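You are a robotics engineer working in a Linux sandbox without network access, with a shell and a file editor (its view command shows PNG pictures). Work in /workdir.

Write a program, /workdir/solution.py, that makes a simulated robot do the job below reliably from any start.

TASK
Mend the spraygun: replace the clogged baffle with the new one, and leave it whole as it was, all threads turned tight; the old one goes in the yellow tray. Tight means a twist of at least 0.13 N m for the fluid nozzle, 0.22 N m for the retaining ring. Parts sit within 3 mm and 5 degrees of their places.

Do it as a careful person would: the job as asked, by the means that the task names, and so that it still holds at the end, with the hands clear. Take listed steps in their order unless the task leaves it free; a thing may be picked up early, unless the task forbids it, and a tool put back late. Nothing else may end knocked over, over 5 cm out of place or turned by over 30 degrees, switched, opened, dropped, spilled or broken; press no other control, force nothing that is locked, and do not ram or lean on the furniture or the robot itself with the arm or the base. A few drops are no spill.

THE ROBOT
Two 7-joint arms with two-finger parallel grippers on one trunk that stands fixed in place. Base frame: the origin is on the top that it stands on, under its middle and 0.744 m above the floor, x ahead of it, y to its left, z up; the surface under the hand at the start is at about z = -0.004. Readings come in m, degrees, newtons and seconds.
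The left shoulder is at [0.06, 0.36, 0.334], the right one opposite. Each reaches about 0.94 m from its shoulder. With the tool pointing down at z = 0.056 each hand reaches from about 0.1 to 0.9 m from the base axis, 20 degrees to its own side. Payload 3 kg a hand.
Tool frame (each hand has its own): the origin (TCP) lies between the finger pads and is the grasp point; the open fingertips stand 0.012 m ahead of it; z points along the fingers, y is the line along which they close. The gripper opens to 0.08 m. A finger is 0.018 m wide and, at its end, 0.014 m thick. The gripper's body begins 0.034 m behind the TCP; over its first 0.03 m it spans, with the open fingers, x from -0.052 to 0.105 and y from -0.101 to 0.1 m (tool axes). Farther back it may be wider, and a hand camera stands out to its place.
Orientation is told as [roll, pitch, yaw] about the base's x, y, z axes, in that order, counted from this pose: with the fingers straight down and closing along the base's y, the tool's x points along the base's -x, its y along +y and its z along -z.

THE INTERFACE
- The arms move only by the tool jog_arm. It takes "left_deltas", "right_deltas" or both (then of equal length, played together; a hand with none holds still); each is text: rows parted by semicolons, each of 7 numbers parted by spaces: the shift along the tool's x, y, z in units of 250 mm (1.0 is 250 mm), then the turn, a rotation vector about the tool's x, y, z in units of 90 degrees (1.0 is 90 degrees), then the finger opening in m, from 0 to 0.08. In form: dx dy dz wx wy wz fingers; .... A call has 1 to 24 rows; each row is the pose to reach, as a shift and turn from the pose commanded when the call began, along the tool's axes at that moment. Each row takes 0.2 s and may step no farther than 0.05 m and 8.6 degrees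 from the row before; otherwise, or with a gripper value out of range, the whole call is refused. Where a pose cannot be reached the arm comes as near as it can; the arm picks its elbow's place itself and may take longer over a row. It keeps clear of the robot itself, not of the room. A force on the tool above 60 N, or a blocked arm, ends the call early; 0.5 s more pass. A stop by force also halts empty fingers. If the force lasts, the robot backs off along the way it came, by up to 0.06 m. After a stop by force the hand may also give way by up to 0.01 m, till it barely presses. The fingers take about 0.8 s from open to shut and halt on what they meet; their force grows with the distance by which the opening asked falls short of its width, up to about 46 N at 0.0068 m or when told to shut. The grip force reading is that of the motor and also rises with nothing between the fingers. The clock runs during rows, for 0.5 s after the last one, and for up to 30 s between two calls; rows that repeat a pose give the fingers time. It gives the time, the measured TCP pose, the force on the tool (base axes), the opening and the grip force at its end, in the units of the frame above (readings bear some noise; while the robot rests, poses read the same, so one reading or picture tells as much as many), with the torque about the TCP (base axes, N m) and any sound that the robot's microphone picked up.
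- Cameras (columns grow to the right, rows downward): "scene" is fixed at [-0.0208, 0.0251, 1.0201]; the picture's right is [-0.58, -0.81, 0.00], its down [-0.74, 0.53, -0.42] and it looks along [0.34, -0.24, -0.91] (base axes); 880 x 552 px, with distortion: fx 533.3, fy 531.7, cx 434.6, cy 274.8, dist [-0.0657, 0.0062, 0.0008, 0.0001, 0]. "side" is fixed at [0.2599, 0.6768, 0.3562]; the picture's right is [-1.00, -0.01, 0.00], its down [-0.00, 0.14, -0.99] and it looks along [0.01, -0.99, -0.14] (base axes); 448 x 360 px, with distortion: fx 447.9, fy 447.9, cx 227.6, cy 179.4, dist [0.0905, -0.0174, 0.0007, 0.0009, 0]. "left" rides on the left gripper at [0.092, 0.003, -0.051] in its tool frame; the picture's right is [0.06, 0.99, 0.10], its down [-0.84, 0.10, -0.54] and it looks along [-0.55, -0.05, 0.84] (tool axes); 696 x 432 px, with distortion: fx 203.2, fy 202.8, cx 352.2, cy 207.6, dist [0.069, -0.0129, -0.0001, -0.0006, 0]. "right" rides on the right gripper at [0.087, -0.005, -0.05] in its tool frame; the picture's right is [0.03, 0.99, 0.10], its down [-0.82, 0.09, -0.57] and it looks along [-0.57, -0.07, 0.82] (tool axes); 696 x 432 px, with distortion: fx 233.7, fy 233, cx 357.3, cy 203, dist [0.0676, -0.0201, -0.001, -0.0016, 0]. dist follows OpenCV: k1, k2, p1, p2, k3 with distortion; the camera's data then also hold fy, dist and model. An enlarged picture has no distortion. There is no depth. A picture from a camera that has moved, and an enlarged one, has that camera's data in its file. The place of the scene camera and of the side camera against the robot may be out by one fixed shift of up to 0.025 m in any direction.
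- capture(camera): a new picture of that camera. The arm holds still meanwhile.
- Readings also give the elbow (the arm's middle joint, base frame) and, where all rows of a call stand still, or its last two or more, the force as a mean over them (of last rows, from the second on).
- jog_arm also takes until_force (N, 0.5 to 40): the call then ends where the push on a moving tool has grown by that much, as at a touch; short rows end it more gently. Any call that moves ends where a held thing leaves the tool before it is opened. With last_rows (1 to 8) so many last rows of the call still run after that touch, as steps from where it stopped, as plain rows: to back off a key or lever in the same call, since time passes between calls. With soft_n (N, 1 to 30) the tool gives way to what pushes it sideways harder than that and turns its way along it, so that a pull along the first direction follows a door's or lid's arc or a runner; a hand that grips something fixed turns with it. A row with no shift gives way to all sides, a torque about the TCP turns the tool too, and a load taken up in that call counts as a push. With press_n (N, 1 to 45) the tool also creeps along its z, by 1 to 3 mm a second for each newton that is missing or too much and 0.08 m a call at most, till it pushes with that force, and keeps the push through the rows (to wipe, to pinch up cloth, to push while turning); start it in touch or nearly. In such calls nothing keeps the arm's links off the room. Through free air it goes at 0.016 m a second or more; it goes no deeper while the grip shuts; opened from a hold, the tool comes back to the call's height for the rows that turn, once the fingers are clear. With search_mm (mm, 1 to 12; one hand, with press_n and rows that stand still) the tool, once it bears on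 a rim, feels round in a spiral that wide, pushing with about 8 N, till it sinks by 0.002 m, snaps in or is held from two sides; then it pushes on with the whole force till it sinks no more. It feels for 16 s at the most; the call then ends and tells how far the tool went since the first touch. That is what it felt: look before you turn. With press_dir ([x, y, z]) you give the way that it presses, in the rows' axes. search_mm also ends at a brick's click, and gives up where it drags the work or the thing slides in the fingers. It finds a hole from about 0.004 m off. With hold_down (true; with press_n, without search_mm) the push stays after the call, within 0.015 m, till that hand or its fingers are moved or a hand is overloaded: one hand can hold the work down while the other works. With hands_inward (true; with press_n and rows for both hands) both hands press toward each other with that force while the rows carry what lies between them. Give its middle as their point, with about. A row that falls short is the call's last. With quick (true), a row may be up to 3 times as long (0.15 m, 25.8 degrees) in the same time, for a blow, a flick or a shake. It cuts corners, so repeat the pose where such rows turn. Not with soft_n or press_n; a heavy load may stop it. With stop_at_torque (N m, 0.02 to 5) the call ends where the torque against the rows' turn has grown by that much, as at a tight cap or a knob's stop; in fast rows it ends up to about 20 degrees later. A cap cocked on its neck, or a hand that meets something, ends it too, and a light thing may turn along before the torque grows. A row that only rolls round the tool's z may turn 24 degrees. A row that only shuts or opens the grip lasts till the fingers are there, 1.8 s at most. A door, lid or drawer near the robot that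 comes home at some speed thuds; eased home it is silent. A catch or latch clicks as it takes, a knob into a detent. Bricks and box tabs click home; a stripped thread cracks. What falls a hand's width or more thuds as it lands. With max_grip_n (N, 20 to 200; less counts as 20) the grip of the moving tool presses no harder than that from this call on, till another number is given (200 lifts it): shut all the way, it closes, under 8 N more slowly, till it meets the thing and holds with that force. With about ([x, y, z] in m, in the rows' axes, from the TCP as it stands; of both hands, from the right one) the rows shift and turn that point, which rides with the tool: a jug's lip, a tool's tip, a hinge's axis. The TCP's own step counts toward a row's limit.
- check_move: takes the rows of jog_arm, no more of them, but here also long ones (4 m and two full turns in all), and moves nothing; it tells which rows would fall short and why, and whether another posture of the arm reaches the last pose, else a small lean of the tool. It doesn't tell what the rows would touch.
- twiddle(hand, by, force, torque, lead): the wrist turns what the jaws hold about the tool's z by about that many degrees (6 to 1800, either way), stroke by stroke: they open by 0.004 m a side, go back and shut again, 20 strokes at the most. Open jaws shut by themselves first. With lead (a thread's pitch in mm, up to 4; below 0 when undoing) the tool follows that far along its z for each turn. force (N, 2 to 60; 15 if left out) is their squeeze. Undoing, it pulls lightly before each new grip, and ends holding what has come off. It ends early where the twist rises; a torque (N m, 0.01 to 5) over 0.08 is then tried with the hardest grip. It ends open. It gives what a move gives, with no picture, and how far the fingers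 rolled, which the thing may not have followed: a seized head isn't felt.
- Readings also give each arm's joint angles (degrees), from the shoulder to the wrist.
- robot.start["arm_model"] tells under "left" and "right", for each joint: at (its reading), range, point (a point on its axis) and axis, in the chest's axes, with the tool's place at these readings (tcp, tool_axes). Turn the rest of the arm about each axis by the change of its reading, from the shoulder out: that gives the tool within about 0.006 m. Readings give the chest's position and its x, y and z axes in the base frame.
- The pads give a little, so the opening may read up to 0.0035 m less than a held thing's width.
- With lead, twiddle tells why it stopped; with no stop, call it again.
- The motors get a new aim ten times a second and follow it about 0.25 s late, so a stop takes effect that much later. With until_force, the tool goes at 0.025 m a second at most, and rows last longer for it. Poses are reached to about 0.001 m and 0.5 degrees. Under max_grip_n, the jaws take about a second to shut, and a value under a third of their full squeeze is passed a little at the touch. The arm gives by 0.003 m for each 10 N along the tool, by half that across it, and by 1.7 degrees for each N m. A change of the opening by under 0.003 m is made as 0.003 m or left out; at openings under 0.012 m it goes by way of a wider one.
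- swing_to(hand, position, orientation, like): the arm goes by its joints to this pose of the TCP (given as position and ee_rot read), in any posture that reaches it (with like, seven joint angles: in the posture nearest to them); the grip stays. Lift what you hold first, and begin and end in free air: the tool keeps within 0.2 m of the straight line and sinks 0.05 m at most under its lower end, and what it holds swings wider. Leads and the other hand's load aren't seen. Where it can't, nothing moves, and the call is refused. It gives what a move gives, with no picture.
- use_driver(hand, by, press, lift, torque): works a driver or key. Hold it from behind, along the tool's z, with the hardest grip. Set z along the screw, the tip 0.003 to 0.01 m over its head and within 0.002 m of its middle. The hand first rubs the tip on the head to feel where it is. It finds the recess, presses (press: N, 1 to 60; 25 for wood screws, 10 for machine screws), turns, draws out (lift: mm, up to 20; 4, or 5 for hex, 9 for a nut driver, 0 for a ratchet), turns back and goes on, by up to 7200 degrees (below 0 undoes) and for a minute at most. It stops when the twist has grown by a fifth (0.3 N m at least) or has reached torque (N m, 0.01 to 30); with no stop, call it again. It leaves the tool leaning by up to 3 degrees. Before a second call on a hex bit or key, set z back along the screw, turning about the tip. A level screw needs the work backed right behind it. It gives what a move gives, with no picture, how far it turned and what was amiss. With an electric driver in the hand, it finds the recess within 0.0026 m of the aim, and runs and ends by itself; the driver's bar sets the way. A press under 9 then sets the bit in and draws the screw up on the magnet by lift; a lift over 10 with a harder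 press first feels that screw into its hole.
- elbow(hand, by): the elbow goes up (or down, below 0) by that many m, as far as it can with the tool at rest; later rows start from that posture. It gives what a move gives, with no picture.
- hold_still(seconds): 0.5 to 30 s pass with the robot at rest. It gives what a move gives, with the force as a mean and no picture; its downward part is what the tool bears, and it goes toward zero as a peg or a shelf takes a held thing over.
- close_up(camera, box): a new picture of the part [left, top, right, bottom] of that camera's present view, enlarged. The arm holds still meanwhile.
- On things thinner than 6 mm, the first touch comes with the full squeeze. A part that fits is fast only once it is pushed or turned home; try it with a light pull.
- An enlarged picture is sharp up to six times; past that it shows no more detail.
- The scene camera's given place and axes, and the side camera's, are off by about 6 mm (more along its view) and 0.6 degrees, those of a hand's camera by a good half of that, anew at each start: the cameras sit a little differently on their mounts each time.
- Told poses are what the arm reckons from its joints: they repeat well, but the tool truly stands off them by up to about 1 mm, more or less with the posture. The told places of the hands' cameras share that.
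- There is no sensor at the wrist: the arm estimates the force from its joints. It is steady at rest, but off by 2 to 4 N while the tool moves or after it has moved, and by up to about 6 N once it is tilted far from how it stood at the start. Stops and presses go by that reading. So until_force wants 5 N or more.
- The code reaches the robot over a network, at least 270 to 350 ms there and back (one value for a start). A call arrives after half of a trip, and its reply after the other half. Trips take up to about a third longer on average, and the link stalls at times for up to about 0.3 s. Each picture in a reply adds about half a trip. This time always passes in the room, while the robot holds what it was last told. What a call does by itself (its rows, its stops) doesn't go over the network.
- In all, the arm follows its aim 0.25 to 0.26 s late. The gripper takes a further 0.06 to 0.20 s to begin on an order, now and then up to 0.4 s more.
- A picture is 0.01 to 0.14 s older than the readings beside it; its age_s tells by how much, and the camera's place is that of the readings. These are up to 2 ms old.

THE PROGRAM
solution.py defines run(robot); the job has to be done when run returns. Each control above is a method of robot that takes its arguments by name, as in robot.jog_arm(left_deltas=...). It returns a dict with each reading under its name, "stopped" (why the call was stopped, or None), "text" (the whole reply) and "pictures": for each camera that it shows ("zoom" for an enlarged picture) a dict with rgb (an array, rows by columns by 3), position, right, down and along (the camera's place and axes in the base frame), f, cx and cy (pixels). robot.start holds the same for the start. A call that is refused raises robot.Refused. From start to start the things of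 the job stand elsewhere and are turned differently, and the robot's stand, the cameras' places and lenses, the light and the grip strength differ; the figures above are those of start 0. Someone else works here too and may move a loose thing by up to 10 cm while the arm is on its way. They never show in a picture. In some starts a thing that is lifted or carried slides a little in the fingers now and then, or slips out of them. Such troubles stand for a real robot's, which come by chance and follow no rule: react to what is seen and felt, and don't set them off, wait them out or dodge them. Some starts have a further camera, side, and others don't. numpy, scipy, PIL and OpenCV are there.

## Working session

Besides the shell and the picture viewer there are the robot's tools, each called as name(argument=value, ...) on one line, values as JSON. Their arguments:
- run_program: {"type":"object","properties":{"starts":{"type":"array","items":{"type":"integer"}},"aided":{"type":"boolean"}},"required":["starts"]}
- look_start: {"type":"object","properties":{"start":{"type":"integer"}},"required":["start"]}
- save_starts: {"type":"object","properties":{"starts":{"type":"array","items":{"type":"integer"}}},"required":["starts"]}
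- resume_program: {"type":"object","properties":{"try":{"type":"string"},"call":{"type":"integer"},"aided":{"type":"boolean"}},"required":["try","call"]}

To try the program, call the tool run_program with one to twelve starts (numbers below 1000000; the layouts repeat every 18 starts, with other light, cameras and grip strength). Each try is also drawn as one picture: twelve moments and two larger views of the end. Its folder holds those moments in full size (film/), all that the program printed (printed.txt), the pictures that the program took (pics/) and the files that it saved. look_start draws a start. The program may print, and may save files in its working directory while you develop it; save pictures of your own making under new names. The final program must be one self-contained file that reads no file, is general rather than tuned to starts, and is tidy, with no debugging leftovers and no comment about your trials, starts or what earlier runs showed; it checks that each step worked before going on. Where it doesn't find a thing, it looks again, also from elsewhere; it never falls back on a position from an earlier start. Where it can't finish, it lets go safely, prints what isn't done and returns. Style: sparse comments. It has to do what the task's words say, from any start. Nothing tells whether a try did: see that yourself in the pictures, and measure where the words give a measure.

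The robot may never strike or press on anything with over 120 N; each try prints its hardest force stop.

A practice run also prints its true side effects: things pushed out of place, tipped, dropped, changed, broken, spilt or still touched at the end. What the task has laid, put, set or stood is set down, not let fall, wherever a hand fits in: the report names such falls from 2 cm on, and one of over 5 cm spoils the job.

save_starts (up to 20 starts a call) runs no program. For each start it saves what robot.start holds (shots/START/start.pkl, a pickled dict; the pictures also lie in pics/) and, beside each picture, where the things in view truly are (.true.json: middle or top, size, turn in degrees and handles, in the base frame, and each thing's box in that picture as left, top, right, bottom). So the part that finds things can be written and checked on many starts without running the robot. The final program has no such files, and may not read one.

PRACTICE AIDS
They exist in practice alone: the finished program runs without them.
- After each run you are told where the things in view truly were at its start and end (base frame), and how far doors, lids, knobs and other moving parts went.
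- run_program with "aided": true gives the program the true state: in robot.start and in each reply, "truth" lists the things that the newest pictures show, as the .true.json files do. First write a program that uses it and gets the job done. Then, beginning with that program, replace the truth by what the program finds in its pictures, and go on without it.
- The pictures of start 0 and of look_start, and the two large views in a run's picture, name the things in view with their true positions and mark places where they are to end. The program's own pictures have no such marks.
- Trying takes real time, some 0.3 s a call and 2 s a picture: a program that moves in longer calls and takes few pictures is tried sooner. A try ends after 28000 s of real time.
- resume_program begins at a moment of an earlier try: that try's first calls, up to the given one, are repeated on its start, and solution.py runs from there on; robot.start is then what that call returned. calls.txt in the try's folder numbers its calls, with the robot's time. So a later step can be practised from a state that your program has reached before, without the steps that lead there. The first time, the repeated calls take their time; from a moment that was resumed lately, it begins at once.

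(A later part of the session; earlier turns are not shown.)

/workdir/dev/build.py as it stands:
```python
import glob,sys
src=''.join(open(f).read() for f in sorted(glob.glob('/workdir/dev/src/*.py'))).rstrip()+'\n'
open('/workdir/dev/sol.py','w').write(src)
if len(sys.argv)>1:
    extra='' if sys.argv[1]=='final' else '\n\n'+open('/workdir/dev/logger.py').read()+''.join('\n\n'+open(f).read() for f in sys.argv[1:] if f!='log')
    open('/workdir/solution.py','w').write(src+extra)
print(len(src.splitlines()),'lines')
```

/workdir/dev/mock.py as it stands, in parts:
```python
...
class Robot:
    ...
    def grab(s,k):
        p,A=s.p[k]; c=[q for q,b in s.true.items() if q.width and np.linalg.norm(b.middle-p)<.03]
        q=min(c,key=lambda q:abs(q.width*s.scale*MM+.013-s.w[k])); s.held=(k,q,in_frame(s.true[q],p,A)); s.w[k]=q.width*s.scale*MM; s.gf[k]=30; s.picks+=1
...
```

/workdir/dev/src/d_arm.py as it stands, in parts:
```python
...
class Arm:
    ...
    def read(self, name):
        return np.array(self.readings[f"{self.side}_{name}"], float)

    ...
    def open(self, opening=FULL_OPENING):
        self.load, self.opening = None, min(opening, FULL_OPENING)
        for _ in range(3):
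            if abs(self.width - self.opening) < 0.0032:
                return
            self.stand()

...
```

```bash
cd /workdir && cat dev/src/d_arm.py
```

```text
# ---------------------------------------------------------------- the robot

class Solid:
    """An obstacle: a box whose upright corners may be rounded, or only its wall, with padding all round."""

    def __init__(self, centre, half, axes=None, corner=0.0, wall=None, padding=0.0):
        self.centre, self.half = np.array(centre, float), np.array(half, float)
        self.axes = np.eye(3) if axes is None else axes
        self.corner, self.wall, self.padding = corner, wall, padding

    @classmethod
    def between(cls, low, high, origin=(0, 0, 0), axes=None, scale=1.0, corner=0.0):
        low, high = np.array(low) * scale, np.array(high) * scale
        axes = np.eye(3) if axes is None else axes
        return cls(origin + axes @ (low + high) / 2, (high - low) / 2, axes, corner * scale)

    @classmethod
    def post(cls, foot, radius, height, axes=None):
        return cls.between((-radius, -radius, 0), (radius, radius, height), foot, axes, corner=radius)

    @classmethod
    def rod(cls, a, b, radius):
        return cls((a + b) / 2, X_AXIS * np.linalg.norm(b - a) / 2, np.linalg.svd([b - a])[2].T, padding=radius)

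    def carried(self, point, axes):
        return Solid(point + axes @ self.centre, self.half, axes @ self.axes, self.corner)

    def filling(self):
        points = self.centre + grid(*[np.linspace(-1, 1, 11)] * 3) * (self.half + self.padding) @ self.axes.T
        return points[self.contains(points)]

    def contains(self, points):
        return self.distance(points) < 0.4 * MM

    def distance(self, points):
        out = np.abs((points - self.centre) @ self.axes) - self.half
        a, b, up = out[..., 0] + self.corner, out[..., 1] + self.corner, out[..., 2]
        side = np.hypot(np.maximum(a, 0), np.maximum(b, 0)) + np.minimum(np.maximum(a, b), 0) - self.corner
        if self.wall:
            side = np.abs(side + self.wall / 2) - self.wall / 2
        return np.hypot(np.maximum(side, 0), np.maximum(up, 0)) + np.minimum(np.maximum(side, up), 0) - self.padding


def box_skin(low, high, spacing, taper=1.0):
    points = grid(*(np.linspace(a, b, 2 + int((b - a) / spacing)) for a, b in zip(low, high)))
    points = points[np.any(np.isclose(points, low) | np.isclose(points, high), axis=1)]
    points[:, 0] *= np.interp(points[:, 2], (low[2], high[2]), (1, taper))
    return points


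FULL_OPENING = 0.08
PAD_MIDDLE, PAD_HALF = 0.003, 0.009
FINGER_SKIN = MM * np.vstack([box_skin((-9, 0, -5), (9, 14, 12), 5), box_skin((-10, 10, -18), (10, 21, -10), 8),
                              box_skin((-11, 10, -34), (11, 26, -22), 8)])
HAND_SKIN = MM * np.vstack([
    box_skin((-30, -102, -109), (30, 102, -34), 11, taper=0.65), box_skin((-36, 30, -142), (36, 90, -112), 21),
    box_skin((-6, -104, -126), (6, -44, -110), 21), box_skin((-53, -17, -82), (-35, 17, -45), 13),
    *(circle(44, UP * z, 18)[0] for z in (-112, -135, -160)), np.linspace((38, 0, -88), (74, 0, -72), 5),
    *(along_edges([(96, y, -47), (113, y, -69), (89, y, -86), (73, y, -63)], 7)[0] for y in (-15, 0, 15))])
MAST = [Solid.post((0, 0, -0.02), 0.055, 0.062), Solid.post((0, 0, 0.04), 0.047, 0.05),
        Solid.between((-0.108, -0.029, 0.085), (0.076, 0.029, 0.11)),
        Solid.post((-0.002, 0, 0.1), 0.02, 1.0, turn(Y_AXIS * -10.5))]
PEDESTALS = [solid for y in (0.36, -0.36) for solid in (
    Solid.between((-0.1, y - 0.095, -0.02), (0.135, y + 0.095, 0.04), corner=0.05),
    Solid.between((-0.085, y - 0.075, 0.0), (0.13, y + 0.075, 0.15), corner=0.06),
    Solid.post((0.06, y, 0.15), 0.07, 0.1), Solid.post((0.06, y, 0.25), 0.09, 0.16))]
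KEPT_CLEAR = [Solid.post((0.06, y, 0.04), 0.099, 0.37) for y in (0.36, -0.36)]
FOOTPLATES = [Solid.between((-0.102, y - 0.097, -0.02), (0.162, y + 0.097, 0.003)) for y in (0.36, -0.36)]


def finger_skin(opening):
    one = FINGER_SKIN + Y_AXIS * opening / 2
    return np.vstack([one, one * [1, -1, 1]])


def finger_solids(opening):
    return [Solid((0, side * (opening / 2 + y), z), half) for side in (-1, 1)
            for y, z, half in ((0.007, 0.003, (0.009, 0.007, 0.0092)), (0.017, -0.02, (0.01, 0.009, 0.015)))]


def squared_up(hold):
    """A body in the tool's frame, as the jaws centre it."""
    hold = hold.moved(twist=np.degrees(np.cross(hold.axes[:, 2], unit(hold.axes[:, 2] * [1, 0, 1]))))
    return hold.moved(-Y_AXIS * hold.middle[1])


def in_frame(body, point, axes):
    return Body(body.shape, axes.T @ (body.origin - point), axes.T @ body.axes, body.scale)


def hold_at(body, point, axes):
    return squared_up(in_frame(body, point, axes))


def upright_tilt(hold):
    return np.degrees(np.arctan2(hold.axes[0, 2], -hold.axes[2, 2]))


Posture = namedtuple("Posture", "q spare miss links")


class Chain:
    """An arm's kinematics."""

    STRETCHED, STRAIGHT = 42, 30
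    RADII = np.array([0.06, 0.06, 0.058, 0.058, 0.042, 0.052, 0.05])

    def __init__(self, model, chest, sign):
        self.sign = sign
        self.at, self.limits = np.array(model["at"]), np.array(model["range"])
        self.points, self.axes = np.array(model["point"]) + chest, unit(np.array(model["axis"]))
        self.tcp, self.tool = np.array(model["tcp"]) + chest, np.array(model["tool_axes"]).T

    def forward(self, q):
        """Joint points, joint axes, the TCP and the tool's axes."""
        rotation, shift = np.eye(3), np.zeros(3)
        points, axes = np.empty((7, 3)), np.empty((7, 3))
        for i in range(7):
            points[i], axes[i] = rotation @ self.points[i] + shift, rotation @ self.axes[i]
            step = turn(axes[i] * (q[i] - self.at[i]))
            rotation, shift = step @ rotation, step @ (shift - points[i]) + points[i]
        return points, axes, rotation @ self.tcp + shift, rotation @ self.tool

    def easy_yaw(self, point):
        """The yaw that leaves the wrist in the middle of its range."""
        return bearing(point[:3] - self.points[0]) + self.sign * self.limits[6].mean()

    @staticmethod
    def error(pose, state):
        return np.r_[pose[:3] - state[2], 0.2 * cv2.Rodrigues(tool_axes(pose) @ state[3].T)[0].ravel()]

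    def step(self, q, state, error):
        points, axes, tcp, _ = state
        jacobian = np.radians(np.vstack([np.cross(axes, tcp - points).T, 0.2 * axes.T]))
        goal, free = q, np.ones(7, bool)
        while True:
            part = jacobian * free
            wanted = goal + part.T @ np.linalg.solve(part @ part.T + 1e-8 * np.eye(6), error - jacobian @ (goal - q))
            goal = np.clip(wanted, *self.limits.T)
            if np.all(goal == wanted):
                return q + (goal - q) / max(1, np.abs(goal - q).max() / 25)
            free &= goal == wanted

    def trace(self, q, poses):
        """Follows poses with the least turning of the joints, as the robot does."""
        postures, state = [], self.forward(q)
        for pose in poses:
            error = self.error(pose, state)
            for _ in range(4):
                q = self.step(q, state, error)
                state = self.forward(q)
                error = self.error(pose, state)
                if np.linalg.norm(error) < 0.002:
                    break
            spare = min((q - self.limits[:, 0]).min(), (self.limits[:, 1] - q).min(), (q[3] - self.STRETCHED) / 4)
            miss = max(0, np.linalg.norm(error) - 0.002, (self.STRAIGHT - q[3]) * MM)
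            postures.append(Posture(q, spare, miss, self.links(*state)))
        return postures

    def upright(self, pose, swivel=0):
        """The posture for a high pose that has the elbow over the arm, or swivelled to one side."""
        azimuth = bearing(pose[:3] - self.points[0])
        q = np.array([swivel - self.sign * azimuth, -25, -swivel, 128, 0, 77, self.sign * (pose[3] - azimuth)])
        return self.trace(q, [pose] * 3)[-1]

    def links(self, points, axes, tcp, tool):
        """The ends of rods that cover the arm, from the shoulder to the hand."""
        shoulder, upper, elbow, wrist = points[[0, 2, 3, 5]]
        back, side = axes[4] * np.sign(axes[4] @ (elbow - wrist)), -self.sign * axes[5]
        return np.array([(shoulder - 0.07 * axes[1], shoulder + 0.07 * axes[1]), (shoulder, upper),
                         (elbow - 0.06 * axes[3], elbow + 0.06 * axes[3]), (wrist + 0.31 * back, wrist + 0.18 * back),
                         (wrist + 0.18 * back + 0.05 * side, wrist + 0.085 * side), (wrist, wrist + 0.08 * side),
                         (tcp - 0.24 * tool[:, 2], tcp - 0.15 * tool[:, 2])])


class Camera:
    """A camera, with a correction (a shift and a turn in its own axes) of the place that is told for it."""

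    def __init__(self, robot, name):
        self.robot, self.name = robot, name
        self.first = View.of(robot.start["pictures"][name])
        self.correction = np.zeros(6)
        self.grey = np.full(3, 128.0)

    def told(self):
        return self.first

    @staticmethod
    def nudged(view, axes, correction):
        return view.placed(view.origin + axes @ correction[:3], turn(axes @ correction[3:6]) @ view.axes)

    def corrected(self, view):
        view = self.nudged(view, self.told().axes, self.correction)
        view.grey = self.grey
        return view

    def capture(self):
        return self.corrected(View.of(self.robot.capture(camera=self.name)["pictures"][self.name]))

    def close_up(self, point, half):
        """An enlarged view of what lies round a point, or None if that is out of sight."""
        view = self.corrected(self.told())
        if not view.shows(point, 3):
            return None
        along = unit(point - view.origin)
        across = unit(np.cross(along, view.axes[:, :2].T))
        uv = view.project(point + half * np.vstack([across, -across]))
        low = np.clip(np.floor(uv.min(0)), 0, view.size - 17)
        high = np.clip(np.ceil(uv.max(0)), low + 16, view.size)
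        box = [int(v) for v in (*low, *high)]
        return self.corrected(View.of(self.robot.close_up(camera=self.name, box=box)["pictures"]["zoom"]))


class HandCamera(Camera):
    def __init__(self, robot, arm):
        super().__init__(robot, arm.side)
        self.arm = arm
        self.mount = self.in_tool_frame(self.first)

    def in_tool_frame(self, view):
        return view.placed(self.arm.axes.T @ (view.origin - self.arm.point), self.arm.axes.T @ view.axes)

    def told_at(self, point, axes):
        return self.mount.placed(point + axes @ self.mount.origin, axes @ self.mount.axes)

    def told(self):
        return self.told_at(self.arm.point, self.arm.axes)

    def sight_pads(self):
        """Shifts the camera till it sees the finger pads where they are; gives the sightings."""
        arm, axes = self.arm, self.told().axes
        pads = [Body(shape, arm.point + arm.axes[:, 1] * side * arm.width / 2, arm.axes)
                for side, shape in PAD_SHAPES.items()]
        views = [self.close_up(pad.middle, 0.03).facing(pad.middle, 0.03, 0.25 * MM) for pad in pads]
        edges = [Edges(view, contrast=0.05) for view in views]

        def scene(x):
            return [(e, self.nudged(view, axes, np.r_[x, 0, 0, 0]), pad) for e, view, pad in zip(edges, views, pads)]

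        def support(shift):
            return sum(e.support(pad.moved(-axes @ shift)) for e, pad in zip(rough, pads))

        rough = [Edges(view.facing(pad.middle, 0.03, 0.5 * MM), contrast=0.1) for view, pad in zip(views, pads)]
        shifts = [axes.T @ (pad.origin - body.origin) for e, pad in zip(rough, pads) for _, body, _ in e.search(
            [pad.moved(e.view.axes[:, 2] * depth) for depth in np.arange(-0.016, 0.017, 0.001)], 0.013)]
        self.correction[:3] += refine(scene, [0.01] * 3, start=max(shifts, key=support))
        return [(e, e.view, axes, pad) for e, pad in zip(edges, pads) if e.support(pad) > 0.35]


class Arm:
    """One arm. Rows count from the commanded pose, so an estimate of that is kept as the aim."""

    TOUCH_N = 7

    def __init__(self, robot, side, readings):
        self.robot, self.side, self.readings = robot, side, readings
        self.sign = 1 if side == "left" else -1
        self.chain = Chain(robot.start["arm_model"][side], np.array(robot.start["chest position"]), self.sign)
        self.camera = HandCamera(robot, self)
        self.aim_point, self.aim_axes = self.point, self.axes
        self.opening = FULL_OPENING
        self.load = None
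        self.gun = None

    def read(self, name):
        return np.array(self.readings[f"{self.side}_{name}"], float)

    @property
    def point(self):
        return self.read("position")

    @property
    def axes(self):
        return Rotation.from_euler("xyz", self.read("ee_rot"), degrees=True).as_matrix() @ FINGERS_DOWN

    @property
    def joints(self):
        return self.read("joint angles")

    @property
    def width(self):
        return float(self.read("grip_width"))

    @property
    def pose(self):
        axes = self.aim_axes
        tilt = np.degrees(np.arctan2(axes[2, 0], -axes[2, 2]))
        wound = bearing(self.point - self.chain.points[0]) + self.sign * self.joints[6]
        return make_pose(self.aim_point, wound + wrap(bearing(axes[:, 1]) - 90 - wound), tilt)

    def solids(self):
        hand = finger_solids(self.width) + [Solid.between((-0.02, -0.1, -0.11), (0.02, 0.1, -0.036))]
        links = self.chain.links(*self.chain.forward(self.joints))
        return ([solid.carried(self.point, self.axes) for solid in hand]
                + [Solid.rod(*ends, radius) for ends, radius in zip(links, Chain.RADII)])

    def unwound(self, pose):
        easy = self.chain.easy_yaw(pose)
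        return make_pose(pose[:3], easy + wrap(pose[3] - easy), pose[4])

    def mirrored(self, left_pose):
        return self.unwound(np.array(left_pose) * [1, self.sign, 1, self.sign, 1])

    def carried(self, hold):
        return Body(hold.shape, self.point + self.axes @ hold.origin, self.axes @ hold.axes, hold.scale)

    def take_in(self, reply, trust):
        """Keeps a reply's readings, and draws the aim toward the measured pose by the share trust."""
        self.readings.update({k: v for k, v in reply.items() if k.startswith(("left_", "right_"))})
        miss, twist = self.point - self.aim_point, turn_vector(self.axes @ self.aim_axes.T)
        if reply["stopped"] or np.linalg.norm(miss) > 0.003 or np.linalg.norm(twist) > 1.5:
            trust = 1.0
        self.aim_point, self.aim_axes = self.aim_point + trust * miss, turn(trust * twist) @ self.aim_axes
        if self.load and ("left the tool" in (reply["stopped"] or "") or self.width < 0.3 * self.load.width * MM):
            part, self.load = self.load, None
            part.body, part.fallen, part.lost = self.carried(part.hold), True, True
            raise Trouble(f"the {part.name} slipped out of the fingers")
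        return reply["stopped"]

    def rows(self, poses):
        rows, twist = [], np.zeros(3)
        for pose in poses:
            shift = self.aim_axes.T @ (pose[:3] - self.aim_point) / 0.25
            short = turn_vector(self.aim_axes.T @ tool_axes(pose)) / 90
            twist = short + 4 * unit(short) * np.round((twist - short) @ unit(short) / 4)
            rows.append(" ".join(f"{v:.6f}" for v in (*shift, *twist, self.opening)))
        return {f"{self.side}_deltas": "; ".join(rows)}

    @staticmethod
    def steps(waypoints, stride, swing=7.5):
        poses = []
        for a, b in zip(waypoints, waypoints[1:]):
            n = int(np.ceil(max(np.linalg.norm(b[:3] - a[:3]) / stride, np.linalg.norm(b[3:] - a[3:]) / swing, 1)))
            poses += [a + (b - a) * (i + 1) / n for i in range(n)]
        return poses

    def follow(self, waypoints, stride=0.04, swing=7.5, trust=0.5, **options):
        """Goes through the waypoints; gives the reason if it was stopped."""
        poses = self.steps([self.pose, *waypoints], stride, swing)
        while poses:
            batch = (self.steps([self.pose, poses[0]], max(stride, 0.01) * 1.15, swing * 1.03) + poses[1:])
            batch, poses = batch[:24], batch[24:]
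            reply = self.robot.jog_arm(**self.rows(batch), **options)
            self.aim_point, self.aim_axes = batch[-1][:3], tool_axes(batch[-1])
            stopped = self.take_in(reply, trust)
            if stopped:
                return stopped
            if np.linalg.norm(self.point - batch[-1][:3]) > 0.01:
                return "the pose is out of reach"
        return None

    def move(self, *waypoints, stride=0.04):
        stopped = self.follow(waypoints, stride)
        if stopped:
            raise Trouble(f"the {self.side} arm was stopped: {stopped}")

    def settle(self, pose):
        for _ in range(3):
            if np.linalg.norm(self.point - pose[:3]) < 0.6 * MM:
                return
            self.move(pose, stride=0.01)

    def feel(self, pose, stride=0.002, force=TOUCH_N):
        """Creeps toward a pose; tells whether it touched something on the way."""
        return bool(self.follow([pose], stride, trust=0.2, until_force=force))

    def ease_to(self, pose, stride):
        """Goes to a pose unless something is in the way; a touch counts only if it is felt again."""
        for force in (self.TOUCH_N + 1, self.TOUCH_N + 4):
            if not self.feel(pose, stride, force):
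                return True
            self.move(shifted(self.pose, 0.003 * unit(self.point - pose[:3])))
        return False

    def stand(self, rows=1, **options):
        text = "; ".join([f"0 0 0 0 0 0 {self.opening:.4f}"] * rows)
        reply = self.robot.jog_arm(**{f"{self.side}_deltas": text}, **options)
        self.take_in(reply, float("press_n" in options))
        return reply

    def open(self, opening=FULL_OPENING):
        self.load, self.opening = None, min(opening, FULL_OPENING)
        for _ in range(3):
            if abs(self.width - self.opening) < 0.0032:
                return
            self.stand()

    def shut(self, force):
        self.opening = 0.0
        for _ in range(3):
            self.stand(2, max_grip_n=force)
            if self.read("grip_force") > min(0.4 * force, 25):
                break
        return self.width

    def can_follow(self, waypoints):
        """Asks the robot whether a way is in reach and clear of its own body."""
        poses = self.steps([self.pose, *waypoints], 1.0, 80)
        try:
            return "every row is in reach" in self.robot.check_move(**self.rows(poses[:24]))["text"]
        except self.robot.Refused:
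            return False

    def swing(self, pose, q):
        """Goes by the joints from one high pose to another; tells whether it could."""
        angles = Rotation.from_matrix(tool_axes(pose) @ FINGERS_DOWN).as_euler("xyz", degrees=True)
        try:
            reply = self.robot.swing_to(hand=self.side, position=pose[:3].tolist(), orientation=angles.tolist(),
                                        like=q.tolist())
        except self.robot.Refused:
            return False
        self.aim_point, self.aim_axes = pose[:3], tool_axes(pose)
        return not self.take_in(reply, 0.0)

    def twiddle(self, **order):
        self.load = None
        reply = self.robot.twiddle(hand=self.side, **order)
        self.take_in(reply, 1.0)
        self.opening = 0.0 if self.read("grip_force") > 5 else min(self.width, FULL_OPENING)
        return abs(float(reply.get("fingers rolled", 0.0))), reply["stopped"] or ""
```

```bash
cd /workdir && cat dev/mock.py && cat dev/mk.sh && cat dev/debug.py && cat dev/logger.py
```

```text
import sys,json,glob,pickle,time; sys.path.insert(0,'/workdir/dev')
import sol; from sol import *
np.set_printoptions(precision=3,suppress=True,linewidth=220)
def things(n):
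    T={}
    for f in glob.glob(f'/workdir/shots/{n}/pics/*.true.json')+glob.glob(f'/workdir/shots/{(n+18)%36}/pics/*.true.json'):
        for t in json.load(open(f))['things']:
            if t['name']!='yellow tray' or 'top' in t: T.setdefault(t['name'],t)
    if len({'leaflet','baffle','air cap','yellow tray','retaining ring'}-set(T)):
        for k,t in pickle.load(open('/workdir/dev/truths.pkl','rb'))[n%18].items(): T.setdefault(k,t)
    return T
class Robot:
    class Refused(Exception): pass
    def __init__(s,n):
        s.start=pickle.load(open(f'/workdir/shots/{n}/start.pkl','rb')); s.n=0; s.checks=0; s.trace=[]
        s.ch={k:Chain(s.start['arm_model'][k],np.array(s.start['chest position']),g) for k,g in(('left',1),('right',-1))}
        s.q={k:np.array(s.start[k+'_joint angles']) for k in s.ch}; s.w={k:.08 for k in s.ch}; s.gf={k:0 for k in s.ch}
        s.p={k:s.ch[k].forward(s.q[k])[2:] for k in s.ch}; s.held=None; s.true={}
    def reply(s,stopped=None,**kw):
        r=dict(stopped=stopped,**kw)
        for k in s.ch:
            r.update({k+'_position':s.p[k][0],k+'_ee_rot':Rotation.from_matrix(s.p[k][1]@FINGERS_DOWN).as_euler('xyz',degrees=True),k+'_joint angles':s.q[k],k+'_grip_width':s.w[k],k+'_grip_force':s.gf[k]})
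        return r
    def parse(s,kw):
        k='left' if 'left_deltas' in kw else 'right'; s.n+=1
        return k,np.array([[float(v) for v in r.split()] for r in kw[k+'_deltas'].split(';')])
    def topose(s,k,r):
        p,A=s.p[k]; p=p+A@r[:3]*.25; A=A@turn(r[3:6]*90)
        return make_pose(p,bearing(A[:,1])-90,np.degrees(np.arctan2(A[2,0],-A[2,2])))
    def check_move(s,**kw):
        k,R=s.parse(kw); R=np.vstack([R[0]*0,R]); s.checks+=1
        P=[s.topose(k,a+(b-a)*t) for a,b in zip(R,R[1:]) for t in np.linspace(0,1,2+int(np.abs(b-a).max()*8))[1:]]
        return dict(text='every row is in reach' if max(t.miss for t in s.ch[k].trace(s.q[k],P))<.001 else 'short')
    def grab(s,k):
        p,A=s.p[k]; c=[q for q,b in s.true.items() if q.width and np.linalg.norm(b.middle-p)<.03]
        q=min(c,key=lambda q:abs(q.width*s.scale*MM+.013-s.w[k])); s.held=(k,q,in_frame(s.true[q],p,A)); s.w[k]=q.width*s.scale*MM; s.gf[k]=30; s.picks+=1
    def jog_arm(s,until_force=None,**kw):
        k,R=s.parse(kw); stopped=None
        if R[-1,6]==0 and not s.gf[k]: s.grab(k)
        elif R[-1,6]>0:
            s.w[k]=R[-1,6]; s.gf[k]=0
            if s.held and s.held[0]==k: s.release(s.held[1]); s.held=None
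        for P in [s.topose(k,r) for r in R]:
            t=s.ch[k].trace(s.q[k],[P,P])[-1]; s.q[k]=t.q; s.p[k]=(P[:3],tool_axes(P)); s.trace.append((k,P,t))
            if t.miss>.001: print('  LIMIT',k,P,t.q.round())
            if s.held and s.held[0]==k:
                _,q,h=s.held; b=s.true[q]=Body(h.shape,P[:3]+tool_axes(P)@h.origin,tool_axes(P)@h.axes,h.scale)
                if until_force and s.stop_z is not None and P[2]<s.stop_z: stopped='force'; break
                if s.drops.get(s.picks) is not None:
                    s.true[q]=s.drops.pop(s.picks)(q); s.held=None; s.w[k]=0; s.gf[k]=1; stopped='the held thing left the tool'; break
        return s.reply(stopped)
    def release(s,q):
        b=s.true[q]
        if b.lean<45: s.true[q]=Place(s.job.eyes,q).expected(b)
        else: s.true[q]=min(s.job.bench.lies(q,b.middle),key=lambda o:-o.axes[:,2]@b.axes[:,2])
    def swing_to(s,hand,position,orientation,like):
        s.n+=1; s.log.append('^'*bool(s.held)); s.q[hand]=np.array(like); s.p[hand]=(np.array(position),Rotation.from_euler('xyz',orientation,degrees=True).as_matrix()@FINGERS_DOWN); return s.reply()
    def twiddle(s,hand,by,**kw):
        s.n+=1
        if by<0: s.grab(hand); return s.reply('come off')
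        for q in s.job.bench.fitted(): s.true[q]=s.job.bench.seat(q)
        return s.reply('torque')
def make(n,jitter=0,seed=0):
    R=Robot(n); J=R.job=Job(R); B=J.bench; T=things(n); rng=np.random.default_rng(seed); R.picks=0; R.drops={}; R.stop_z=None
    tz=T['baffle']['foot_top_z'][0]; s=R.scale=(T['retaining ring']['foot_top_z'][1]-tz)/.154*1.005
    B.table,B.scale=tz,s; o=[*T['air cap']['centre'][:2],tz+.137*s]; A=turn(UP*T['air cap']['yaw'])
    B.head.body=Body(B.head.shape,o,A,s); B.gun=Body(NECK_SHAPE,o,A,s)
    for a in J.hands.arms: a.gun=None if n%18==10 and a.side=='left' else Body(NECK_SHAPE,o,scale=s)
    for q in (B.old,B.nozzle,B.cap,B.ring): q.body=B.seat(q)
    B.new.body=Body(BAFFLE_SHAPE,[*(T['baffle']['centre'][:2]+rng.normal(0,1,2)*jitter),tz],scale=s)
    B.block.body=Body(BLOCK_SHAPE,[*(B.gun.origin+A@[-.163,.11,0])[:2],tz+.014*s],A,s)
    t=T['yellow tray']; B.tray=Solid([*t['top'][:2],tz+.012],TRAY_SIZE/2,turn(UP*t['yaw']),.012,wall=.006)
    L=T['leaflet']; ax=turn(UP*L['yaw']); w=L['size'][0]; origin=np.array([*L['centre'][:2],tz])-ax@[0,.23*w,0]
    B.set_easel(origin,ax,w)
    B.tins=[Solid.post([*(B.gun.origin+A@[-.38,.37,0])[:2],tz],.075,.14)]
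    P=plan_grid(B.gun.origin,.3,.3,tz)[::8,::8].reshape(-1,3); E=J.eyes
    E.spots=P[(np.linalg.norm((P-o)[:,:2],axis=1)<.3)&(np.min([q.distance(P) for q in B.solids()+MAST+FOOTPLATES],0)>.03)&~np.array([B.in_tray(p) for p in P])]
    R.true={q:q.body for q in B.parts+[B.block]}
    def see(part,point,within): b=R.true[part]; return Sighting(.7*(np.linalg.norm(b.middle-point)<within+.01),b,None)
    E.sight_loose=lambda cam,part,point,within:see(part,point,within)
    E.sight_on_gun=lambda arm,part:see(part,B.seat(part).middle,.01)
    E.look_in_hand=lambda arm:None
    E.capture=lambda c:None
    B.find_tray=lambda *a:True
    B.likely_places=lambda part,views:[(1,R.true[part].middle,0)]
    OnTable.confirm=lambda *a:None
    E.take_stock=lambda:E.survey(LOOKOUTS[0])
    J.hands.choose_postures(); low=J.lower
    def lower(arm,place,pose):
        R.stop_z=pose[2]+.0005; r=low(arm,place,pose); R.stop_z=None; R.log.append('>%s(%d,%d)'%(type(place).__name__+(place.rest.name[:3] if hasattr(place,'rest') else ''),*pose[3:])); return r
    J.lower=lower; R.log=[]
    rf=J.reach_for
    def reach(part,*a):
        r=rf(part,*a); R.log.append(' %s:%s(%d,%d)'%(part.name.split()[part in(B.ring,B.cap,B.nozzle)][:3],r.arm.side[0]+'*'*bool(r.short),*r.way[-1][3:])); return r
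    J.reach_for=reach
    return R,J,B
def play(R,J):
    said=[]; sol.print=lambda *a:said.append(str(a[0])); sol.Job=lambda r:J
    t=time.process_time(); sol.run(R); sol.Job=type(J)
    said=[x for x in said if not x.startswith(('done','not done'))]
    return not any(x.startswith('stopped') for x in said),list(dict.fromkeys(said)),time.process_time()-t
if __name__=='__main__':
    for n in eval(sys.argv[1]):
        R,J,B=make(n); ok,said,t=play(R,J)
        print(n,'OK' if ok else 'FAIL','calls',R.n,R.checks,'fails',len(J.hands.failures),'cpu %.0f'%t,''.join(R.log),said[:2],flush=True)
#!/bin/bash
# usage: mk.sh script "list" [args]  -> runs on two cpus
export OMP_NUM_THREADS=1 OPENBLAS_NUM_THREADS=1; cd /workdir/dev; python3 build.py >/dev/null
s=$1; l=$2; shift; shift
timeout 560 python3 $s "list($l)[0::2]" "$@" > /tmp/m0.txt 2>&1 &
timeout 560 python3 $s "list($l)[1::2]" "$@" > /tmp/m1.txt 2>&1; wait; cat /tmp/m0.txt /tmp/m1.txt
import time as _time, os as _os
np.set_printoptions(precision=1,suppress=True,linewidth=200)
_os.makedirs('fit',exist_ok=True)
_dbg=open('debug.txt','w'); _R=[None]
def _say(*a): print('[%d]'%_R[0].n,*a,file=_dbg,flush=True)
_print=print
def print(*a,**k):
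    _print(*a,**k)
    if 'file' not in k: _say('##',*a)
_spot=spot
def spot(view,guesses,colour,within,normal,give,twists,screens=()):
    t=_time.process_time(); r=_spot(view,guesses,colour,within,normal,give,twists,screens); b=r.body
    name={id(RING_SHAPE):'ring',id(CAP_SHAPE):'cap',id(NOZZLE_SHAPE):'nozzle',id(BAFFLE_SHAPE):'baffle',id(BLOCK_SHAPE):'block'}.get(id(b.shape),'head')
    import sys; who=sys._getframe(1).f_code.co_name
    _say(who,name,'sup %.2f'%r.support,'o',b.origin*1000,'d',(b.origin-guesses[0].origin)*1000,'lean %.1f yaw %.1f s %.3f rng %.2f n %d t %.1f'%(upright_tilt(b) if 'hand' in who else b.lean,b.yaw,b.scale,view.range_to(b.middle),len(guesses),_time.process_time()-t))
    e=r.edges; im=np.clip(e.view.rgb,0,255).astype(np.uint8)[...,::-1]; k=400/im.shape[0]
    im=cv2.resize(im,(400,400),interpolation=cv2.INTER_CUBIC); uv,n=e.of_body(b,screens)
    if len(uv):
        for p,q in zip((uv+.5)*k-.5,e.across(uv,n,np.linspace(-1,1,5)).max(1)): cv2.circle(im,(int(p[0]*16),int(p[1]*16)),8,(0,255,0) if q>.4 else (0,0,255),-1,cv2.LINE_AA,4)
    cv2.putText(im,'%.2f'%r.support,(3,395),0,0.6,(255,0,255),2)
    cv2.imwrite('fit/%04d_%s_%s.jpg'%(_R[0].n,name,who.split('_')[-1]),im)
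    _R[0].note('spot',name=name,who=who,support=r.support,body=(b.origin,b.axes,b.scale),cam=(view.origin,view.axes,view.grey),guess=(guesses[0].origin,guesses[0].axes))
    return r
def _trace(cls,name,fmt):
    f=getattr(cls,name)
    def g(self,*a,**k):
        t=_time.process_time(); r=f(self,*a,**k)
        m=fmt(self,a,k,r)
        if m is not None: _say(name,*m,*(['t %.1f'%(_time.process_time()-t)] if _time.process_time()-t>1 else []))
        return r
    setattr(cls,name,g)
_P=lambda p:np.r_[p[:3]*1000,p[3:]]
_trace(Arm,'twiddle',lambda s,a,k,r:(s.side,k,r,s.point*1000,'w %.1f'%(s.width*1000)))
_trace(Arm,'shut',lambda s,a,k,r:(s.side,'w %.1f'%(r*1000),s.read('grip_force'),s.point*1000))
_trace(Arm,'feel',lambda s,a,k,r:(s.side,'TOUCH',(s.point-a[0][:3])*1000,s.read('force')) if r else None)
_trace(Job,'lower',lambda s,a,k,r:(type(a[1]).__name__,r,'off',(a[0].point-a[2][:3])*1000,_P(a[2])))
_trace(Job,'reach_for',lambda s,a,k,r:(a[0].name,r.arm.side,round(r.cost),r.short,_P(r.way[-1]),r.arm.joints))
_trace(Eyes,'measure_head',lambda s,a,k,r:(a[0].side,len(a[1]),r and (r.origin*1000,round(r.yaw,1),round(r.scale,3)),_P(a[0].camera.correction)))
_trace(Eyes,'take_stock',lambda s,a,k,r:('table %.1f gun %.1f'%(s.bench.table*1000,s.bench.gun.yaw),_P(s.cameras[0].correction),'easel',[(e.centre*1000,round(bearing(e.axes[:,0]))) for e in s.bench.easel[1:]]))
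_trace(Bench,'find_tray',lambda s,a,k,r:(r,r and (s.tray.centre*1000,round(bearing(s.tray.axes[:,0])))))
_trace(Hands,'travel',lambda s,a,k,r:None if r else ('FAILED',a[0].side,_P(s.failures[-1][1]),_R[0].last['text'][:200] if 'short' in _R[0].last['text'] else 'model'))
_trace(Arm,'can_follow',lambda s,a,k,r:None if r else (s.side,_P(a[0][-1]),len(a[0]),_R[0].last['text'].split('(',1)[-1][:80]))
_trace(Job,'carry',lambda s,a,k,r:(type(r.place).__name__,round(r.cost),_P(r.way[-1])))
_trace(Eyes,'look_in_hand',lambda s,a,k,r:('=> o',a[0].load.hold.origin*1000,'lean %.1f'%upright_tilt(a[0].load.hold)))
def run(robot):
    _R[0]=_Logged(robot); _run(_R[0]); _say('cpu',_time.process_time())
_trace(Job,'fetch',lambda s,a,k,r:(a[0].name,))
import pickle as _pickle, traceback as _tb
_CAP=800
class _Logged:
    def __init__(s,robot):
        s._r=robot; s.start=robot.start; s.Refused=robot.Refused; s.n=0; s.f=open('log.pkl','wb'); s._put('start',{},robot.start)
    def _put(s,name,kw,r):
        if isinstance(r,dict):
            r=dict(r); r['pictures']={c:{**p,'rgb':cv2.imencode('.png',p['rgb'])[1]} for c,p in r.get('pictures',{}).items()}
        _pickle.dump((name,kw,r),s.f); s.f.flush()
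    def note(s,tag,**kw): s._put('note',kw,tag)
    def __getattr__(s,name):
        def call(**kw):
            s.n+=1
            if s.n>_CAP or __import__('time').process_time()>600: raise RuntimeError('debug cap')
            try: r=getattr(s._r,name)(**kw)
            except s.Refused as e:
                s._put(name,kw,'REFUSED '+str(e)); print('REFUSED',name,e); raise
            s._put(name,kw,r); s.last=r; return r
        return call
_run=globals().get('run')
def run(robot):
    _run(_Logged(robot))
```

```bash
cd /workdir/dev && python3 - <<'E'
s=open('mock.py').read()
s=s.replace("k+'_grip_force':s.gf[k]})","k+'_grip_force':s.gf[k],k+'_moment':[0,0,0]})")
s=s.replace("if R[-1,6]==0 and not s.gf[k]: s.grab(k)","if kw.get('max_grip_n')==200: s.gf[k]=45\n        if R[-1,6]==0 and not s.gf[k]: s.grab(k)")
open('mock.py','w').write(s)
E
./mk.sh mock.py "range(18)" | grep -v LIMIT | cut -c1-120
```

```text
0 OK calls 245 40 fails 0 cpu 10  rin:l(-104,0)>OnTable(-60,0) cap:l(-104,0)>OnTable(-120,0) noz:l(-104,0)>InRestnoz(-75
2 OK calls 245 40 fails 0 cpu 12  rin:l(-105,0)>OnTable(-74,0) cap:l(-105,0)>OnTable(-75,0) noz:l(-105,0)>InRestnoz(-90,
4 OK calls 251 42 fails 0 cpu 11  rin:l(-120,0)>OnTable(-105,0) cap:l(-120,0)>OnTable(-105,0) noz:r(45,0)>InRestnoz(150,
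6 OK calls 290 49 fails 0 cpu 23  rin:l(-119,0)>OnTable(-105,0) cap:l(-119,0)>OnTable(-105,0) new:l*(-174,-28)>Elsewhere
8 OK calls 249 42 fails 0 cpu 15  rin:l(-105,0)>OnTable(-90,0) cap:l(-105,0)>OnTable(-150,0) noz:l(-105,0)>InRestnoz(-89
10 OK calls 276 46 fails 0 cpu 17  rin:r(75,0)>OnTable(105,0) cap:r(105,10)>OnTable(90,9) noz:r(75,0)>InRestnew(150,0) c
12 OK calls 258 47 fails 1 cpu 46  rin:l(-119,0)>OnTable(-105,0) cap:l(-119,10)>OnTable(-119,10) noz:r(120,0)>InRestnoz(
14 OK calls 254 42 fails 0 cpu 19  rin:r(105,0)>OnTable(119,0) cap:r(105,0)>OnTable(120,0) noz:r(105,0)>InRestnoz(105,0)
16 OK calls 250 43 fails 0 cpu 14  rin:l(-105,0)>OnTable(-75,0) cap:l(-105,0)>OnTable(-59,0) noz:l(-105,0)>InRestnoz(-75
1 OK calls 265 43 fails 0 cpu 13  rin:l(-135,0)>OnTable(-120,0) cap:l(-135,0)>OnTable(-119,0) noz:l(-135,0)>InRestnew(-1
3 OK calls 245 40 fails 0 cpu 16  rin:l(-105,0)>OnTable(-59,0) cap:l(-105,0)>OnTable(-29,0) noz:l(-105,0)>InRestnoz(-75,
5 OK calls 296 51 fails 0 cpu 26  rin:r(90,0)>OnTable(104,0) cap:r(90,0)>OnTable(120,0) new:r*(-5,-28)>Elsewhere(89,-28)
7 OK calls 245 39 fails 0 cpu 15  rin:l(-105,0)>OnTable(-135,0) cap:l(-105,0)>OnTable(-30,0) noz:l(-105,0)>InRestnoz(-30
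9 OK calls 251 42 fails 0 cpu 19  rin:r(120,0)>OnTable(105,0) cap:r(119,-10)>OnTable(150,-9) noz:r(120,0)>InRestnoz(120,
11 OK calls 269 45 fails 0 cpu 10  rin:l(-104,0)>OnTable(-89,0) cap:l(-104,0)>OnTable(-75,0) noz:l(-104,0)>InRestnew(-10
13 OK calls 269 51 fails 0 cpu 17  rin:l(-120,0)>OnTable(-105,0) cap:l(-120,0)>OnTable(-165,0) noz:r(120,0)>InRestnoz(24
15 OK calls 258 43 fails 0 cpu 16  rin:l(-120,0)>OnTable(-75,0) cap:l(-120,0)>OnTable(-150,0) noz:r(119,0)>InRestnoz(120
17 OK calls 249 41 fails 0 cpu 12  rin:l(-104,0)>OnTable(-120,0) cap:l(-104,0)>OnTable(-60,0) noz:l(-104,0)>InRestnoz(-7
```

```bash
cd /workdir/dev && cat yaw.py; cat tw2.py; cat curve.py; cat calls.py
```

```text
import sys; sys.path.insert(0,'/workdir/dev')
from rd import *
for f in folders(sys.argv[1]):
    n=-1; last=None; out=[]
    for name,kw,r in load(f):
        if name=='note': continue
        n+=1
        if isinstance(r,dict):
            for t in r.get('truth') or []:
                if t['name']=='air cap' and t['centre'][2]>.1 and t['yaw']!=last: out.append('%d%s:%d'%(n,name[0],t['yaw'])); last=t['yaw']
    print(f[-11:],' '.join(out))
import sys; sys.path.insert(0,'/workdir/dev')
from rd import *
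for f in folders(sys.argv[1]):
    out=[]; prev=None
    for name,kw,r in load(f):
        if name=='twiddle' and isinstance(r,dict):
            st=r['stopped'] or ''
            out.append('%s%d>%d%s@%.1f'%('' if prev=='twiddle' else '| ',kw['by'],r.get('fingers rolled',0),'T' if 'torque' in st else 'off' if 'come off' in st else '?'+st[:30] if st else '',r[kw['hand']+'_position'][2]*1000))
        if name in('twiddle','close_up'): prev=name
    print(f[-7:],' '.join(out))
_CAP=1500
def run(robot):
    robot=_R[0]=_Logged(robot); J=Job(robot); B=J.bench; S=J.steps(); out={}
    def ty(q):
        t=[t for t in robot.last['truth'] if t['name']==q.name]
        return t[0]['yaw'] if t else np.nan
    def study(q,torques):
        J.eyes.locate(q); arm,way=J.close_in(q,[],(0,)); p=way[2]; D=out[q.name]={}
        robot.capture(camera=arm.side)
        def sweep(tag,angles):
            M=D[tag]=[]
            for a in angles:
                arm.follow([make_pose(p[:3],p[3]+a,p[4])],trust=0.2)
                M.append((a,wrap(bearing(arm.axes[:,1])-90-p[3]),arm.read('moment')[2],ty(q),float(arm.read('grip_force'))))
                if 'sound' in robot.last['text']: _say(q.name,tag,a,robot.last['text'].split('sound')[1][:80])
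        A=[*range(0,60,3),*range(60,-90,-3),*range(-90,61,3)]
        sweep('open',A[:101]); arm.shut(200); arm.stand(3); sweep('shut',A)
        T=D['tw']=[]
        for X in torques:
            J.recentre(arm,q,p); arm.twiddle(by=-100,force=60,lead=-0.2); J.recentre(arm,q,p); row=[X,ty(q)]
            for by in(240,60,60):
                r=arm.twiddle(by=by,force=45,lead=0.2,torque=X); row.append((r[0],r[1][:12],ty(q)))
                if 'sound' in robot.last['text']: _say(q.name,X,robot.last['text'].split('sound')[1][:80])
            T.append(row)
        arm.open(J.opening(q)); arm.move(at_height(arm.pose,way[0][2]),stride=.012)
        _pickle.dump(out,open('curve.pkl','wb'))
    S[0][1](); S[1][1](); study(B.ring,(.35,.35,.5,.7)); S[2][1](); S[3][1](); study(B.nozzle,(.2,.2,.3,.45))
import sys; sys.path.insert(0,'/workdir/dev')
from rd import *
f='/workdir/runs/'+sys.argv[1].replace('_','_start'); a,b=int(sys.argv[2]),int(sys.argv[3]); names=sys.argv[4:]; n=-1; last={}
mm=lambda v:' '.join('%.1f'%(x*1000) for x in v)
for name,kw,r in load(f):
    if name=='note': continue
    n+=1
    if not a<=n<=b or not isinstance(r,dict) or name=='check_move': continue
    s='left' if 'left_deltas' in kw or 'left' in (kw.get('hand'),kw.get('camera')) else 'right'; o=''
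    if name in('jog_arm','twiddle','swing_to'):
        o='%s %s | %s w%.1f g%.0f F%s %s'%(s[0],mm(r[s+'_position']),' '.join('%.0f'%x for x in r[s+'_ee_rot']),r[s+'_grip_width']*1000,r[s+'_grip_force'],','.join('%.0f'%x for x in r[s+'_force']),(r['stopped'] or '')[:22])
    for t in r.get('truth') or []:
        d=(t.get('centre'),t.get('yaw'),t.get('tilt'))
        if t['name'] in names and last.get(t['name'])!=d: last[t['name']]=d; o+=' <%s %s>'%(t['name'][:4],d)
    if o: print(n,name[:4],o)
```

```bash
cd /workdir && cp -r dev/src dev/src_v7 && python3 dev/build.py dev/debug.py
```

```text
2262 lines
```

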